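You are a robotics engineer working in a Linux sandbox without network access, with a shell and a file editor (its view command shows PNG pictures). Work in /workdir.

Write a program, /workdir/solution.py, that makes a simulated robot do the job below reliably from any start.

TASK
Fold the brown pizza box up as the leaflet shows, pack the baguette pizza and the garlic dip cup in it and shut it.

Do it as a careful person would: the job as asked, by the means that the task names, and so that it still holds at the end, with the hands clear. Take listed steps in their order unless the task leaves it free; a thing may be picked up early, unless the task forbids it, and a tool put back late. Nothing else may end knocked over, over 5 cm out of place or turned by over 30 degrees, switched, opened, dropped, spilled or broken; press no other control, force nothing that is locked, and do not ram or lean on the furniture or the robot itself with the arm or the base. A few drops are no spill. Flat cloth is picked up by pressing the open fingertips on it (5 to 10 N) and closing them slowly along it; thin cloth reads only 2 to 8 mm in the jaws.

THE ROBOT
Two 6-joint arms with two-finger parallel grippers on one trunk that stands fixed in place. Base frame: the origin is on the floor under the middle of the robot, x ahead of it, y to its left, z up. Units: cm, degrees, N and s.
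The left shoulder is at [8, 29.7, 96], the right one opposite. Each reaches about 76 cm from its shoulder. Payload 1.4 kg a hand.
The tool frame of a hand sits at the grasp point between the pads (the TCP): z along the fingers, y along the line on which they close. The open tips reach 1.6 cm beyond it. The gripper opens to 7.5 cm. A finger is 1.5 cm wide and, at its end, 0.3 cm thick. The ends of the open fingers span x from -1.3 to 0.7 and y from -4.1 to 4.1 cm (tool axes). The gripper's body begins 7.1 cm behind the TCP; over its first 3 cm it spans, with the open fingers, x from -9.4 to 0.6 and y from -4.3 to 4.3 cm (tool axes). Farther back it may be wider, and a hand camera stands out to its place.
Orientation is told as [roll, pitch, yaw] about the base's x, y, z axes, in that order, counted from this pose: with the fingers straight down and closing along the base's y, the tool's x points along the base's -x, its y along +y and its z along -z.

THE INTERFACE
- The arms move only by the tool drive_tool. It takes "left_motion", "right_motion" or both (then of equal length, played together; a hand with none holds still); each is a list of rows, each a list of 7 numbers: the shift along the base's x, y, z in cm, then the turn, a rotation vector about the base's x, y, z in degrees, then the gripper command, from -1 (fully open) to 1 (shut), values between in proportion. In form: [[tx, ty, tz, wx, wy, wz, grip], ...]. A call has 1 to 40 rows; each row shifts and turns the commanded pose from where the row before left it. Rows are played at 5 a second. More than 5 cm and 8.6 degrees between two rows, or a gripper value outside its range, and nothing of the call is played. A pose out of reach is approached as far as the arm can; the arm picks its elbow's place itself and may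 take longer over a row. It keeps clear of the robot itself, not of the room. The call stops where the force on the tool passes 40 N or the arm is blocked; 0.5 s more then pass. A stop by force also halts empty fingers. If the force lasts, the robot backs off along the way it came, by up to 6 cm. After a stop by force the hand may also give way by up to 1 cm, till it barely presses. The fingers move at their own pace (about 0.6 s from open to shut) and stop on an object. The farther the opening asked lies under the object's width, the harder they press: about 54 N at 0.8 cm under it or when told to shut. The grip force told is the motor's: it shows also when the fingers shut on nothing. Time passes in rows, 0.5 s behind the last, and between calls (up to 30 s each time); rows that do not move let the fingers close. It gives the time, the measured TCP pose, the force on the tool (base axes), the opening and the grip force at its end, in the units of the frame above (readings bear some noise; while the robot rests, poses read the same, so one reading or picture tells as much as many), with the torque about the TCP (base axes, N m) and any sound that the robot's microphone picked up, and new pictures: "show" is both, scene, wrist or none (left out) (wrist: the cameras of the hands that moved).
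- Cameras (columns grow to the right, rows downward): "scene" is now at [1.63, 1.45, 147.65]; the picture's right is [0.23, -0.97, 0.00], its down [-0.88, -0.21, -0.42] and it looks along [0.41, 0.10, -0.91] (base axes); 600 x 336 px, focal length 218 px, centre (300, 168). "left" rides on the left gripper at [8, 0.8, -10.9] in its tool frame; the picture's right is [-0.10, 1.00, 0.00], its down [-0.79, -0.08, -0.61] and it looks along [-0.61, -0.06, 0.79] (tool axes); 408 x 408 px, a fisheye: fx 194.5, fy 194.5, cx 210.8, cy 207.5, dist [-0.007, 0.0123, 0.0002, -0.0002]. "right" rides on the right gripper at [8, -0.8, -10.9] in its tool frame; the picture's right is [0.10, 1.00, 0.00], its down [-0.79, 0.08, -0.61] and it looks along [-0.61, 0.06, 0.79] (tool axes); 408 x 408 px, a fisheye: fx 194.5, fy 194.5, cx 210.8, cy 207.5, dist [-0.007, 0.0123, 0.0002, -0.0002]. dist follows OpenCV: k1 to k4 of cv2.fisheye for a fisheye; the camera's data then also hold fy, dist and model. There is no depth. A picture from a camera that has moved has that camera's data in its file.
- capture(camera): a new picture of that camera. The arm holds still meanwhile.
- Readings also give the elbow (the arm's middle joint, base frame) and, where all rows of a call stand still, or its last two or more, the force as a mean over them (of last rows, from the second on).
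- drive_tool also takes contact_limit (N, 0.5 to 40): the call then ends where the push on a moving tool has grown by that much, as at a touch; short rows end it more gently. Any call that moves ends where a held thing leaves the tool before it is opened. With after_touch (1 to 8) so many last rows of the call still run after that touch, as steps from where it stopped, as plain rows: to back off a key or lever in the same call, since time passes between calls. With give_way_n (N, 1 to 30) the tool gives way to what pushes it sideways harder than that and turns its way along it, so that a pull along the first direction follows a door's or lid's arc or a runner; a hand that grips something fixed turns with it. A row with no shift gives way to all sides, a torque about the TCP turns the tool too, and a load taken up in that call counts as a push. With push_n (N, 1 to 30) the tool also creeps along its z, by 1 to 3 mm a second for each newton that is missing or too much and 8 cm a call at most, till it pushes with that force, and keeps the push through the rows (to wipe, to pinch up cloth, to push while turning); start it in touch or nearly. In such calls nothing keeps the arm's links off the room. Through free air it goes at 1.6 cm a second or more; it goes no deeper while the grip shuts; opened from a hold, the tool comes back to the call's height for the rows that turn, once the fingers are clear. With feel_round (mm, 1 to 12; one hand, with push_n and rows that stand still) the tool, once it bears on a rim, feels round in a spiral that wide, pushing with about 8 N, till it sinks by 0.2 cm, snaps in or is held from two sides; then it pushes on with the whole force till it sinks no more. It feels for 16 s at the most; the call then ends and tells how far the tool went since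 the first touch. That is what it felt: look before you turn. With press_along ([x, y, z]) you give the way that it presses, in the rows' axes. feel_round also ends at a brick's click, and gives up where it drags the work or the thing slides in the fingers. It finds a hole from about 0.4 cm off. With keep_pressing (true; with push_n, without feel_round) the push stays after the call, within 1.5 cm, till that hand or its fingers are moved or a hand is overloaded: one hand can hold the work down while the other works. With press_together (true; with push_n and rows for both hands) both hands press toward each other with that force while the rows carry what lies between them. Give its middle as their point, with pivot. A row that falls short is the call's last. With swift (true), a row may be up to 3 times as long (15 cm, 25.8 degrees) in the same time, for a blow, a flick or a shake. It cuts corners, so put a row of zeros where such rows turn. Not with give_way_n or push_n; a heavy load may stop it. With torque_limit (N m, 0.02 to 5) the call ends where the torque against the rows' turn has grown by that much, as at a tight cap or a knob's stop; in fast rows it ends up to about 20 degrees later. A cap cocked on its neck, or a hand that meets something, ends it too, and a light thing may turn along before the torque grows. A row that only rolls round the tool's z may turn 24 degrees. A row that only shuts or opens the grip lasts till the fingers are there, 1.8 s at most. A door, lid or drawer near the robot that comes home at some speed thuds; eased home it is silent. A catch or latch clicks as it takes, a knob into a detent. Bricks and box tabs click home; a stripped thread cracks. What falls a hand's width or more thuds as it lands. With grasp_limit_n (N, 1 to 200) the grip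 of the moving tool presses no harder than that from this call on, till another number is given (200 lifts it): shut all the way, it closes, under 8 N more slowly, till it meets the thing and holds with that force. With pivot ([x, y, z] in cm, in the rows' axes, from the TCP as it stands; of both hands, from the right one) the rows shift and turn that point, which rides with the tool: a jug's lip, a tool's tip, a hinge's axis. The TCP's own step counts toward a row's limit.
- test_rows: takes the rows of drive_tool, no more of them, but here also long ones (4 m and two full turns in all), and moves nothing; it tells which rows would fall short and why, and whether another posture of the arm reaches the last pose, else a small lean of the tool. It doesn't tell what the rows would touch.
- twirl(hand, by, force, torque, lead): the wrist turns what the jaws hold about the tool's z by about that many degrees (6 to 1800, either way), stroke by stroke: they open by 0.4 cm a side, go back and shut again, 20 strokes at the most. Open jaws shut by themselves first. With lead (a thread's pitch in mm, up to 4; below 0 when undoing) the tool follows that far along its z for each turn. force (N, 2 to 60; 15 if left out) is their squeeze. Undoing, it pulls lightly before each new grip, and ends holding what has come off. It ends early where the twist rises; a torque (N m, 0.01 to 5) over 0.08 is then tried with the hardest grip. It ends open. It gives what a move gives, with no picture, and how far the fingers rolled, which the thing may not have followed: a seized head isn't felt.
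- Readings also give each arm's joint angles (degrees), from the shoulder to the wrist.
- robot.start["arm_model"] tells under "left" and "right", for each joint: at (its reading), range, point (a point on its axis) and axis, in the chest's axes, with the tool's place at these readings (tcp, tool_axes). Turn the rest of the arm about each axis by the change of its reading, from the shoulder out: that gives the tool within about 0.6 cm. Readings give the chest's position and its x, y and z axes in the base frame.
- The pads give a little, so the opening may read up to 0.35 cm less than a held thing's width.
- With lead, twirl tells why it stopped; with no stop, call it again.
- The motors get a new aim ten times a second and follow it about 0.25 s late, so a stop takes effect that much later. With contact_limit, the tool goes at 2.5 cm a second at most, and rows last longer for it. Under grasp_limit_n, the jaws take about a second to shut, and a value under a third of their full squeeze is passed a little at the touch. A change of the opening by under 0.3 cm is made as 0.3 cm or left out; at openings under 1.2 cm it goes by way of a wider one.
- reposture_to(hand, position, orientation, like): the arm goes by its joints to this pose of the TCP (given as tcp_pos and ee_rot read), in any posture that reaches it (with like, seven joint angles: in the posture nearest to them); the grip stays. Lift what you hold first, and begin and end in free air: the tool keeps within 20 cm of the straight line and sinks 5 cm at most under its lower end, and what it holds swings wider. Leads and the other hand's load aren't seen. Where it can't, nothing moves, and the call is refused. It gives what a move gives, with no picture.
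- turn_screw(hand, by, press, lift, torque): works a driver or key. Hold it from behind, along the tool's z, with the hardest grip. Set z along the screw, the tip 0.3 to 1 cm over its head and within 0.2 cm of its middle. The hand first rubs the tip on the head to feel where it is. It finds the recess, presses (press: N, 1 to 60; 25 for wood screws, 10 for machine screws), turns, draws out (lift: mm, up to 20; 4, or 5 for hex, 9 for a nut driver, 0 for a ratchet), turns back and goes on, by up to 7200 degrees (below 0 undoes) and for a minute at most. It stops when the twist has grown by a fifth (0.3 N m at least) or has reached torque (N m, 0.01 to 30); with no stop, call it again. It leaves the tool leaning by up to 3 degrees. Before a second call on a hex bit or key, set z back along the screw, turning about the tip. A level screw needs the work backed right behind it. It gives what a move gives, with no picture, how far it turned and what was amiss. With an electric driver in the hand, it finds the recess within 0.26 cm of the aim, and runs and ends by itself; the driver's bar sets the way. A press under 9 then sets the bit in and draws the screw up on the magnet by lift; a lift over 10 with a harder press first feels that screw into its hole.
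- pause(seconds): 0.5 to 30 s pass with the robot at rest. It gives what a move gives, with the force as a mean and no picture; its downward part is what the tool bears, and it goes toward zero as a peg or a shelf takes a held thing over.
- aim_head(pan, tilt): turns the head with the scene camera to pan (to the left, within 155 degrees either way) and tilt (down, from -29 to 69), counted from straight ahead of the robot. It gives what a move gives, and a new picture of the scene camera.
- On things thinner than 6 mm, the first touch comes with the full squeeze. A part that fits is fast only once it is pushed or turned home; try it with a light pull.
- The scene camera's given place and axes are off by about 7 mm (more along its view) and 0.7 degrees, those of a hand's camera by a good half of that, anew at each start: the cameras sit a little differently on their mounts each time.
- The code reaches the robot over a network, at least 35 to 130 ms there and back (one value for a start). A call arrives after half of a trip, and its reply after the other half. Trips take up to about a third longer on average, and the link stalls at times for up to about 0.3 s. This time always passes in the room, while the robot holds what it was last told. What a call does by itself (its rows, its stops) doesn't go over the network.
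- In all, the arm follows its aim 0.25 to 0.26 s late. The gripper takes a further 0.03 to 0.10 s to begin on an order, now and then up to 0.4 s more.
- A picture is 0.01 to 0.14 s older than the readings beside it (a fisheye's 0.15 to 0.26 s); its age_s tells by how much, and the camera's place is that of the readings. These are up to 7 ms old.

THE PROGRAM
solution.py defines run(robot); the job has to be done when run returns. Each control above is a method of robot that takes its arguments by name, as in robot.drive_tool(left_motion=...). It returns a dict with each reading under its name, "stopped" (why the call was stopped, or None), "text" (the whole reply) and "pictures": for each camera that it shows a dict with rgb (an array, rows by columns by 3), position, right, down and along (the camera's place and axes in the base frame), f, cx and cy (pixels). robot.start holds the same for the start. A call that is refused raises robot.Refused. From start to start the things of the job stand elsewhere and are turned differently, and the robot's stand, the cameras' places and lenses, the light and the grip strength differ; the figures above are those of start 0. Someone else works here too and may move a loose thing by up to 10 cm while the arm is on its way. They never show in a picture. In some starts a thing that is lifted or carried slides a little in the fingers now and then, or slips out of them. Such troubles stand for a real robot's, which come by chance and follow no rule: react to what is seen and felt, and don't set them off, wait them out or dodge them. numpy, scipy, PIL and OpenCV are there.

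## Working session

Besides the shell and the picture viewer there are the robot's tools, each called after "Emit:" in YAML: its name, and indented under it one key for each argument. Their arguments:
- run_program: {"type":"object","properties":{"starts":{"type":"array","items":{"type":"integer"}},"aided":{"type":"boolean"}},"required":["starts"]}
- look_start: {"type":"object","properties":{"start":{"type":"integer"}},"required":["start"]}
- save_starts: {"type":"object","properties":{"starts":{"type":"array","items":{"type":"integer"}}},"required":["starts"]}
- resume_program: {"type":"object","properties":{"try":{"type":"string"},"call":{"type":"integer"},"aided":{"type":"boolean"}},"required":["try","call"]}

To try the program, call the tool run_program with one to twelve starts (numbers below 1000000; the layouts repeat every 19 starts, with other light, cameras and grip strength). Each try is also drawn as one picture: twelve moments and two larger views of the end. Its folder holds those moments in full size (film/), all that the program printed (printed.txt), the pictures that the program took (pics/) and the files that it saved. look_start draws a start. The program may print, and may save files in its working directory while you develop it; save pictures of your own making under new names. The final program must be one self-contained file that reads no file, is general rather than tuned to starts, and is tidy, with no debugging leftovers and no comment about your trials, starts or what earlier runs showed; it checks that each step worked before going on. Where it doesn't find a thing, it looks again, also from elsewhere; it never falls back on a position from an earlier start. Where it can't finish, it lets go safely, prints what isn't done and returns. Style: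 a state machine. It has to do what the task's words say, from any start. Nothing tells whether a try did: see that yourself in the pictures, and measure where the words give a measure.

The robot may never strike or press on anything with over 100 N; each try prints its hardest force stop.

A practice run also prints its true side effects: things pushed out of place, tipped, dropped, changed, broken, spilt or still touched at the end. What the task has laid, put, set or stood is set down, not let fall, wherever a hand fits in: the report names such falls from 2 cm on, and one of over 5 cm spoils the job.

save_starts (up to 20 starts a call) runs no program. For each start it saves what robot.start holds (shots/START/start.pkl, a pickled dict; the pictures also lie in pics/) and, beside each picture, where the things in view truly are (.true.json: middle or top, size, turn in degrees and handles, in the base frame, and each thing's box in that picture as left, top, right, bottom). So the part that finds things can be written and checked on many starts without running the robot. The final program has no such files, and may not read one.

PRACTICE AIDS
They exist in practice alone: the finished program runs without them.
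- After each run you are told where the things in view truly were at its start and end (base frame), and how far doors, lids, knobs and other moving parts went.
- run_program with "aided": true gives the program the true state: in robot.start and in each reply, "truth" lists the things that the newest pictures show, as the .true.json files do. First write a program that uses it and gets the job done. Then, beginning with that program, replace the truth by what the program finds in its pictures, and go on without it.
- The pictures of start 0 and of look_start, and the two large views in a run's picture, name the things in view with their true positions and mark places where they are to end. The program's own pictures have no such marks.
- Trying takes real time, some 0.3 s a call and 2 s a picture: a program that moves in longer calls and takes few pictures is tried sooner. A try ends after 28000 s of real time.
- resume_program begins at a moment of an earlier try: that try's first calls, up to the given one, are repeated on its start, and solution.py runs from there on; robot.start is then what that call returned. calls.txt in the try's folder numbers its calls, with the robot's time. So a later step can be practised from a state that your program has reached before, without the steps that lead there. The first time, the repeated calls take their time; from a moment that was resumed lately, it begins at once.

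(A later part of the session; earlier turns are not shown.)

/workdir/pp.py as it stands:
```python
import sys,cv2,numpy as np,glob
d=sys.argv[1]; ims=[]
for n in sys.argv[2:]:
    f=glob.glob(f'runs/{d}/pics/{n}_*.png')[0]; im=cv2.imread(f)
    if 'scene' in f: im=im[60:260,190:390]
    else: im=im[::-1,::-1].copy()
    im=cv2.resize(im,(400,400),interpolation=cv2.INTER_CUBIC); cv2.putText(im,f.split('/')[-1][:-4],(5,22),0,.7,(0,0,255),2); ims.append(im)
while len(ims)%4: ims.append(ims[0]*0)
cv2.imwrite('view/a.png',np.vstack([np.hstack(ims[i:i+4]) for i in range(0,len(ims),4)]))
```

View /workdir/view/sheet.png

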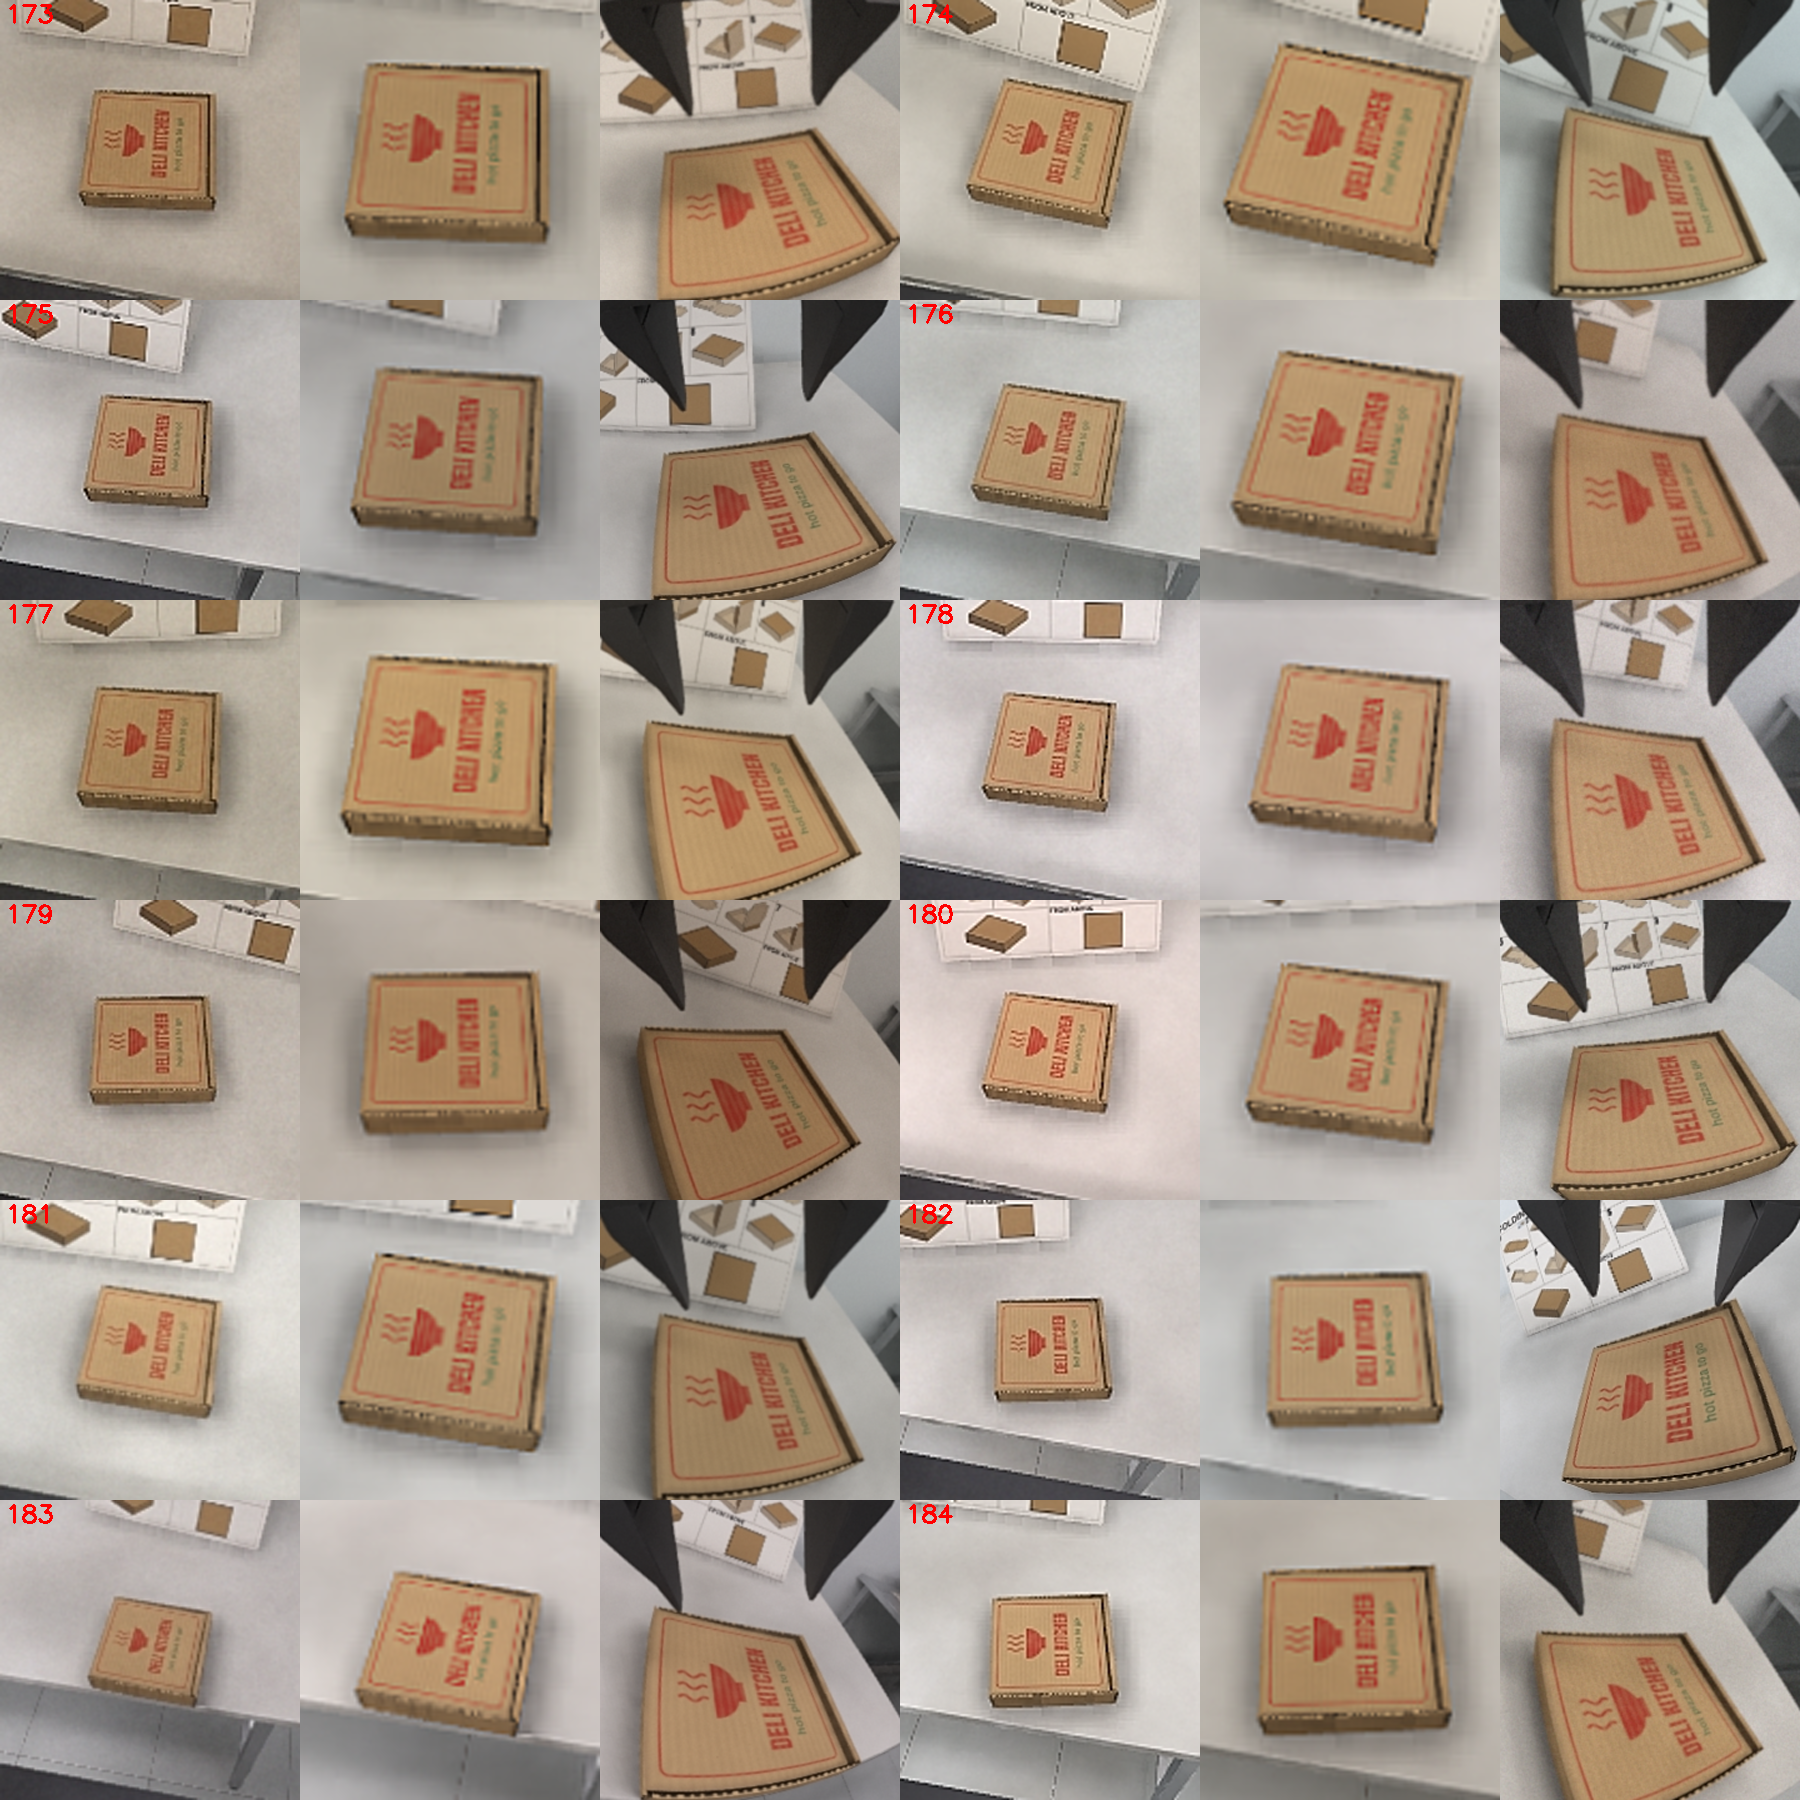

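View /workdir/view/sheet2.png

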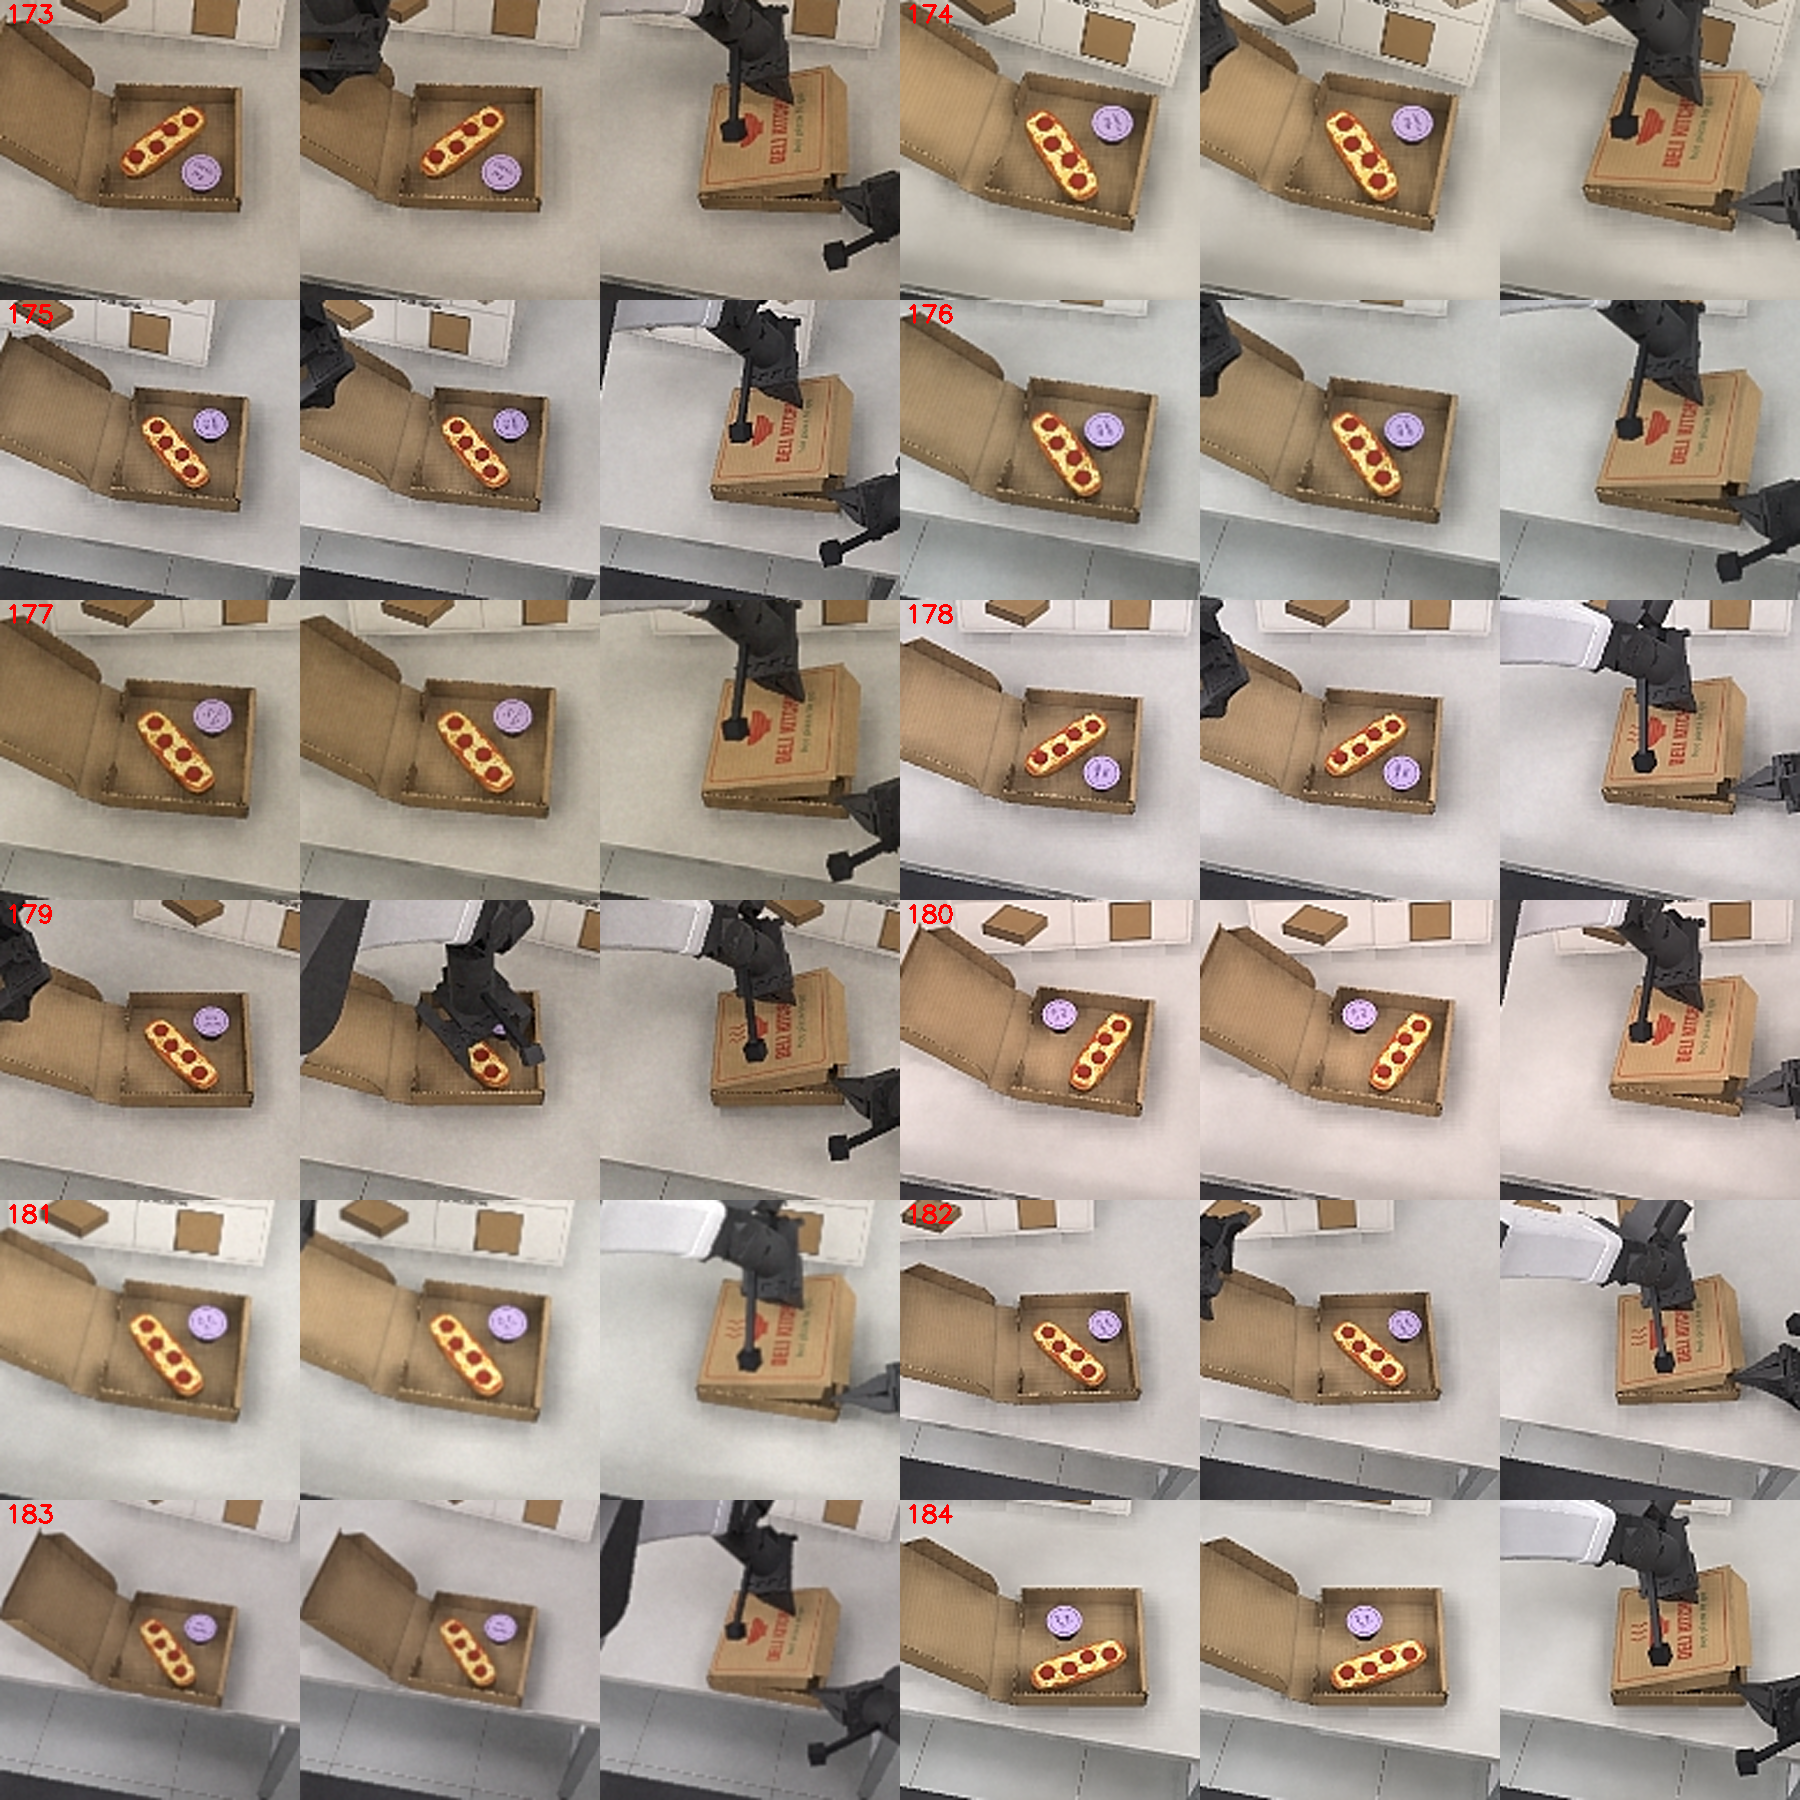

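```bash
cd /workdir && grep -n -B28 -A14 "not in the fingers" solution.py | cut -c1-125; ls runs/124_start181/pics/*.png | tail -52 | xargs -n1 basename | tr '\n' ' '; cmp solution.py runs/124_start181/solution.py && cmp solution.py runs/123_start161/solution.py && echo same; grep -n -i "open(\|truth\|pickle\|imwrite\|imread\|debug\|todo\|trial\|earlier\|print(" solution.py; head -30 solution.py
```

```text
2280-        self.check_held(hand, name)
2281-
2282-    def put(self, hand, name, carry):
2283-        """Sets the held food down at the carry's end or, if it cannot get there or the box has gone, where it lay."""
2284-        scene, body, box, grasp = self.scene, self.body, self.scene.box, carry.grasp
2285-        width, squeeze = body.width(hand), body.squeeze(hand)
2286-        for end in (carry.end, carry.end, carry.end, carry.start, carry.start):
2287-            packing = over_floor(box, end)
2288-            carry = Carry(name, body.pose(hand) @ inverse(carry.grasp), end, carry.grasp)
2289-            arrived = body.move(hand, *carry.carrying(scene.obstacles([name])), speed=1.5, spin=6, wait=2)
2290-            self.check_held(hand, name)
2291-            if body.squeeze(hand) < .6 * squeeze or body.width(hand) < width - .15:
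2292-                carry.grasp = lifted(grasp, Carry.SAG)  # it has slid down, and must not be pressed on to the floor
2293-            scene.food[name] = held = body.pose(hand) @ inverse(carry.grasp)
2294-            if arrived and (not packing or self.sees_box(hand) and self.near_enough(box, scene.box, 1.25)):
2295-                break
2296-        seen = self.see_food(hand, name, held=True)  # it may have slid along the fingers
2297-        if seen is not None and apart(held, seen)[0] < 4:
2298-            carry.grasp = inverse(seen) @ body.pose(hand)
2299-        body.move(hand, carry.at(carry.end, lift=held[2, 3] - carry.end[2, 3]), carry.setting(), speed=.8, wait=2)
2300-        body.move(hand, *carry.leaving(), wait=1)
2301-        scene.food[name] = carry.end
2302-        self.see_food(hand, name)
2303-
2304-    def check_held(self, hand, name):
2305-        if self.body.squeeze(hand) < .6 or self.body.width(hand) > FOOD[name].width + .3:
2306-            self.body.move(hand, Goal(width=OPEN), wait=4)
2307-            del self.scene.food[name]
2308:            raise Setback('the %s is not in the fingers' % name)
2309-
2310-    # Leaving off
2311-
2312-    def withdraw(self):
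2313-        """Lifts both hands off the work and takes them out of the way."""
2314-        self.let_go()
2315-        for hand in HANDS:
2316-            pose = self.body.pose(hand)
2317-            if pose[2, 3] < self.scene.table + 10:
2318-                self.body.move(hand, Goal(lifted(pose, self.scene.table + 10 - pose[2, 3])), wait=2)
2319-        for hand in HANDS * 2:  # one may be in the other's way at first
2320-            with suppress(Setback):
2321-                self.mover.park(hand)
2322-
515_right.png 519_left.png 531_left.png 533_left.png 535_left.png 536_scene.png 538_right.png 542_left.png 554_left.png 556_left.png 558_left.png 559_scene.png 563_scene.png 564_scene.png 566_right.png 568_right.png 576_scene.png 577_scene.png 578_scene.png 579_scene.png 581_right.png 583_right.png 591_scene.png 592_scene.png 593_scene.png 594_scene.png 596_right.png 599_left.png 604_left.png 605_left.png 608_left.png 611_scene.png 612_scene.png 614_left.png 616_right.png 619_right.png 624_right.png 625_right.png 628_right.png 631_scene.png 632_scene.png 634_left.png 636_left.png 638_left.png 639_scene.png 641_right.png 645_left.png 647_scene.png 658_scene.png 659_scene.png 661_left.png 663_scene.png same
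727:            trials = [(step, state + (step - done) * way) for step in steps]
728:            trials = [(step, trial) for step, trial in trials if trial[abs(way) > .3].min() > -25]
729:            scores = [self._agreement(shot, trial, panels) - (step / spread) ** 2 for step, trial in trials]
732:                state = trials[np.argmax(scores)][1]
1941:                earlier = [now[n] for n in order[order.index(name) + 1:]]
1942:                moves[name] = self._places(name, station, [*ends.values(), *earlier])
2722:                print('%s: %s' % (self.step, trouble))
2729:            print('The box is folded, packed and shut.')
2731:            print('Not done: ' + ', '.join(STEPS[STEPS.index(self.step):]))
"""Folds the pizza box, packs the baguette and the dip cup, and shuts the lid.

`Job`, at the end, is the state machine. It rests on `Folder` (the folds), `Worker` (looking, holding, sliding
and carrying), `Mover` (free ways for the arms), `Sight` (what the pictures tell) and `Body` (the robot's controls).

Lengths are in cm, angles in degrees, forces in N. A pose is a 4x4 matrix.
The box's frame: u across the box, v from the front wall to the lid, z up from the table.
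"""
from collections import Counter, namedtuple
from contextlib import suppress
from functools import cache, cached_property

import cv2
import numpy as np
from scipy.ndimage import map_coordinates
from scipy.spatial.distance import cdist
from scipy.spatial.transform import Rotation

HANDS = ('left', 'right')
X, Y, Z = np.eye(3)


def turn(axis, degrees):
    axis = np.asarray(axis, float)
    x, y, z = axis / np.linalg.norm(axis)
    K = np.array([[0, -z, y], [z, 0, -x], [-y, x, 0]])
    return np.eye(3) + sin(degrees) * K + (1 - cos(degrees)) * K @ K


def sin(degrees):
```

```bash
cd /workdir && sed -n 2235,2281p solution.py; sed -n 1792,1845p solution.py; python3 pp.py 124_start181 564 566 568 576 579 583 591 594 596 599 604 611
```

```text
        for _ in range(4):
            for name in Layout(self.scene).in_the_way(station):
                self.find_closely(name)
            moves = Layout(self.scene).clearing(station)[1]
            if not moves:
                return
            self.bring(*moves[0])

    def plan_carry(self, name, places):
        """The best way to take a food to one of the places, each given with its cost."""
        scene, start = self.scene, self.scene.food[name]
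        snug = np.vstack([scene.box_balls(), scene.food_balls([name])])
        places = places[:12] + places[12::len(places) // 12 + 1]
        ends = [(pose @ frame(turn(Z, yaw), 0 * Z), cost) for pose, cost in places
                for yaw in range(0, 360, 180 if name == 'baguette' else 30)]
        ends = [(end, cost + apart(start, end)[1] / 400) for end, cost in ends]
        grips = [(hand, grasp, cost) for hand in HANDS for grasp, cost in grasps(name)
                 if self.mover.ease(hand, [Goal(start @ grasp, OPEN)], scene.clutter, 0, snug) > 0]
        options = [Option(hand, Carry(name, start, end, grasp), cost + extra)
                   for hand, grasp, cost in grips for end, extra in ends]
        return self.mover.choose(options, scene.clutter, snug)

    def bring(self, name, places):
        """Carries a food to one of the places or, if no one grip does for that, nearer."""
        option = self.plan_carry(name, places) or self.plan_carry(name, Layout(self.scene).nearer(name))
        if option is None:
            raise Setback('no way to carry the ' + name)
        self.mover.make_way(option)
        self.pick(option.hand, name, option.move)
        self.put(option.hand, name, option.move)

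    def pick(self, hand, name, carry):
        self.mover.travel(hand, carry.hover().pose, OPEN)
        seen = self.see_food(hand, name)
        if seen is None or apart(carry.start, seen)[0] > 2 or apart(carry.start, seen)[1] > 12:
            raise Setback('the %s has been moved' % name)
        carry.start = seen
        self.body.move(hand, carry.hover(), carry.at(seen, OPEN, 2.5))
        if not self.body.move(hand, carry.taking(), speed=.8, wait=1):
            raise Setback('the fingers do not get round the ' + name)
        self.body.move(hand, Goal(width=carry.food.grip), wait=12, grasp_limit_n=carry.food.squeeze)
        for _ in range(3):
            if self.body.width(hand) > carry.food.grip + .65:  # the fingertips drag on the table
                carry.grasp = lifted(carry.grasp, .4)
                self.body.move(hand, carry.at(seen, carry.food.grip), wait=12, grasp_limit_n=carry.food.squeeze)
        self.check_held(hand, name)

# ---------------------------------------------------------------- carrying the food


def grasps(name):
    """Tool poses on a food in its own frame, each with a cost. A far cup is taken flatly and short of its middle."""
    height = 1.9 if name == 'baguette' else 2.2
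    usual = [(roll, 0) for roll in (0, 15, -15, 30, -30, -38, -45)]
    for yaw in (0, 180) if name == 'baguette' else range(0, 360, 20):
        for roll, short in usual + [(-45, 1.), (-50, 1.)]:
            for lean in (0, 10, -10):
                R = turn(Z, yaw) @ turn(X, lean) @ FINGERS_DOWN @ turn(Y, roll)
                at = (height - abs(roll) / 90 + abs(lean) / 30) * Z - short * turn(Z, yaw) @ X
                yield frame(R, at), abs(roll) / 100 + abs(lean) / 25 + short / 2


class Carry:
    """Takes a food from one pose to another, as low as the things on the way allow."""
    SAG, HIGH = 1.2, 6.8  # how far it may slide down in the fingers, and the lift that then still clears a wall

    def __init__(self, name, start, end, grasp):
        self.food, self.start, self.end, self.grasp = FOOD[name], start, end, grasp
        self.release = self.food.width + 1

    def at(self, pose, width=None, lift=0.):
        return Goal(lifted(pose @ self.grasp, lift), width)

    def hover(self):
        return self.at(self.start, OPEN, 5)

    def taking(self):
        return self.at(self.start, OPEN)

    def carrying(self, obstacles):
        """Goals up to a place over the end."""
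        count = int(max(np.array(apart(self.start, self.end)) / [2, 8])) + 2
        poses = [between(self.start, self.end, t) for t in np.linspace(0, 1, count)]
        poses = [lifted(pose, self.end[2, 3] - pose[2, 3]) for pose in poses]
        sagged = self.food.balls - [0, 0, self.SAG, 0]
        held = np.vstack([self.food.balls, sagged, hand_at(Goal(self.grasp, self.food.width))])
        lifts = [min([lift for lift in (1.8, 3.8, 5.2) if gap(placed_balls(lifted(pose, lift), held), obstacles) > 1],
                     default=self.HIGH) for pose in poses]
        return [self.at(pose, lift=max(lifts[max(k - 1, 0):k + 2])) for k, pose in enumerate(poses)]

    def setting(self):
        return self.at(self.end, lift=.35)

    def leaving(self):
        return [self.at(self.end, self.release, .35)] * 4 + [self.at(self.end, self.release, 6)]

    def outline(self):
        return [self.taking(), self.at(self.end, self.release), self.hover(), self.leaving()[-1],
                self.at(between(self.start, self.end, .5), self.food.width, self.HIGH)]
```

View /workdir/view/a.png

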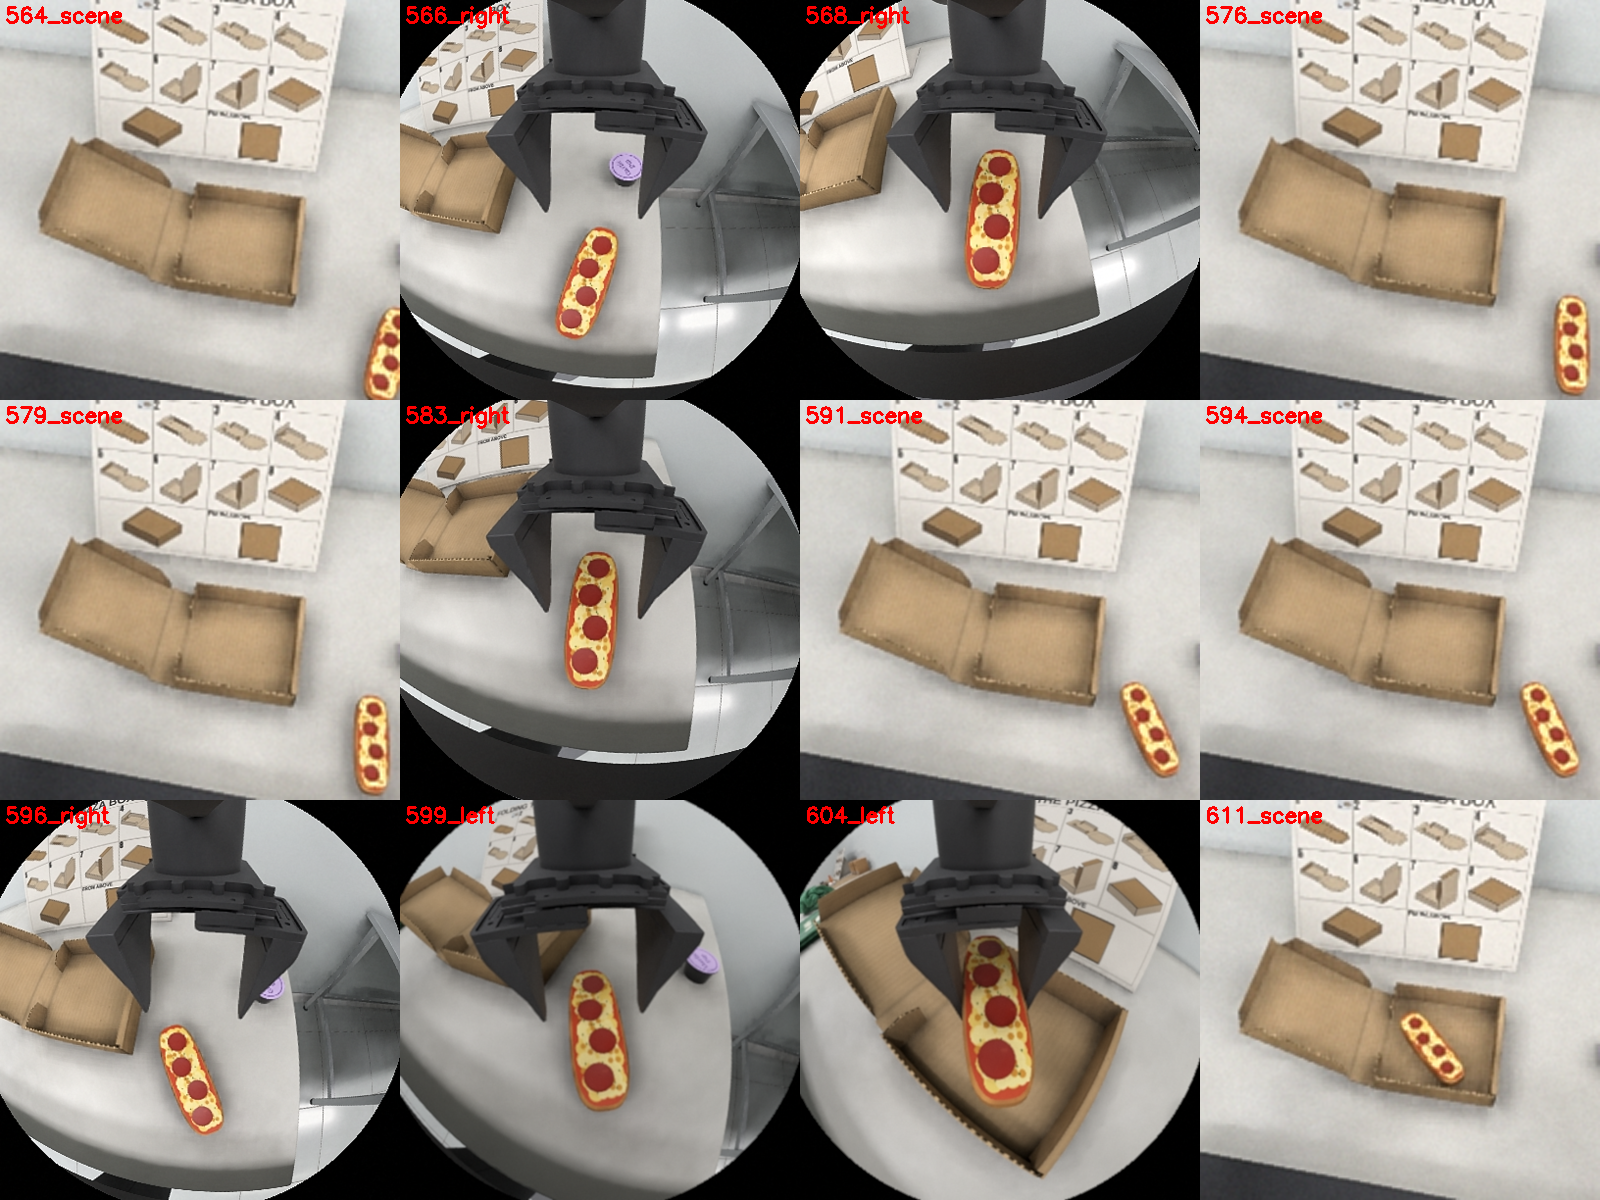

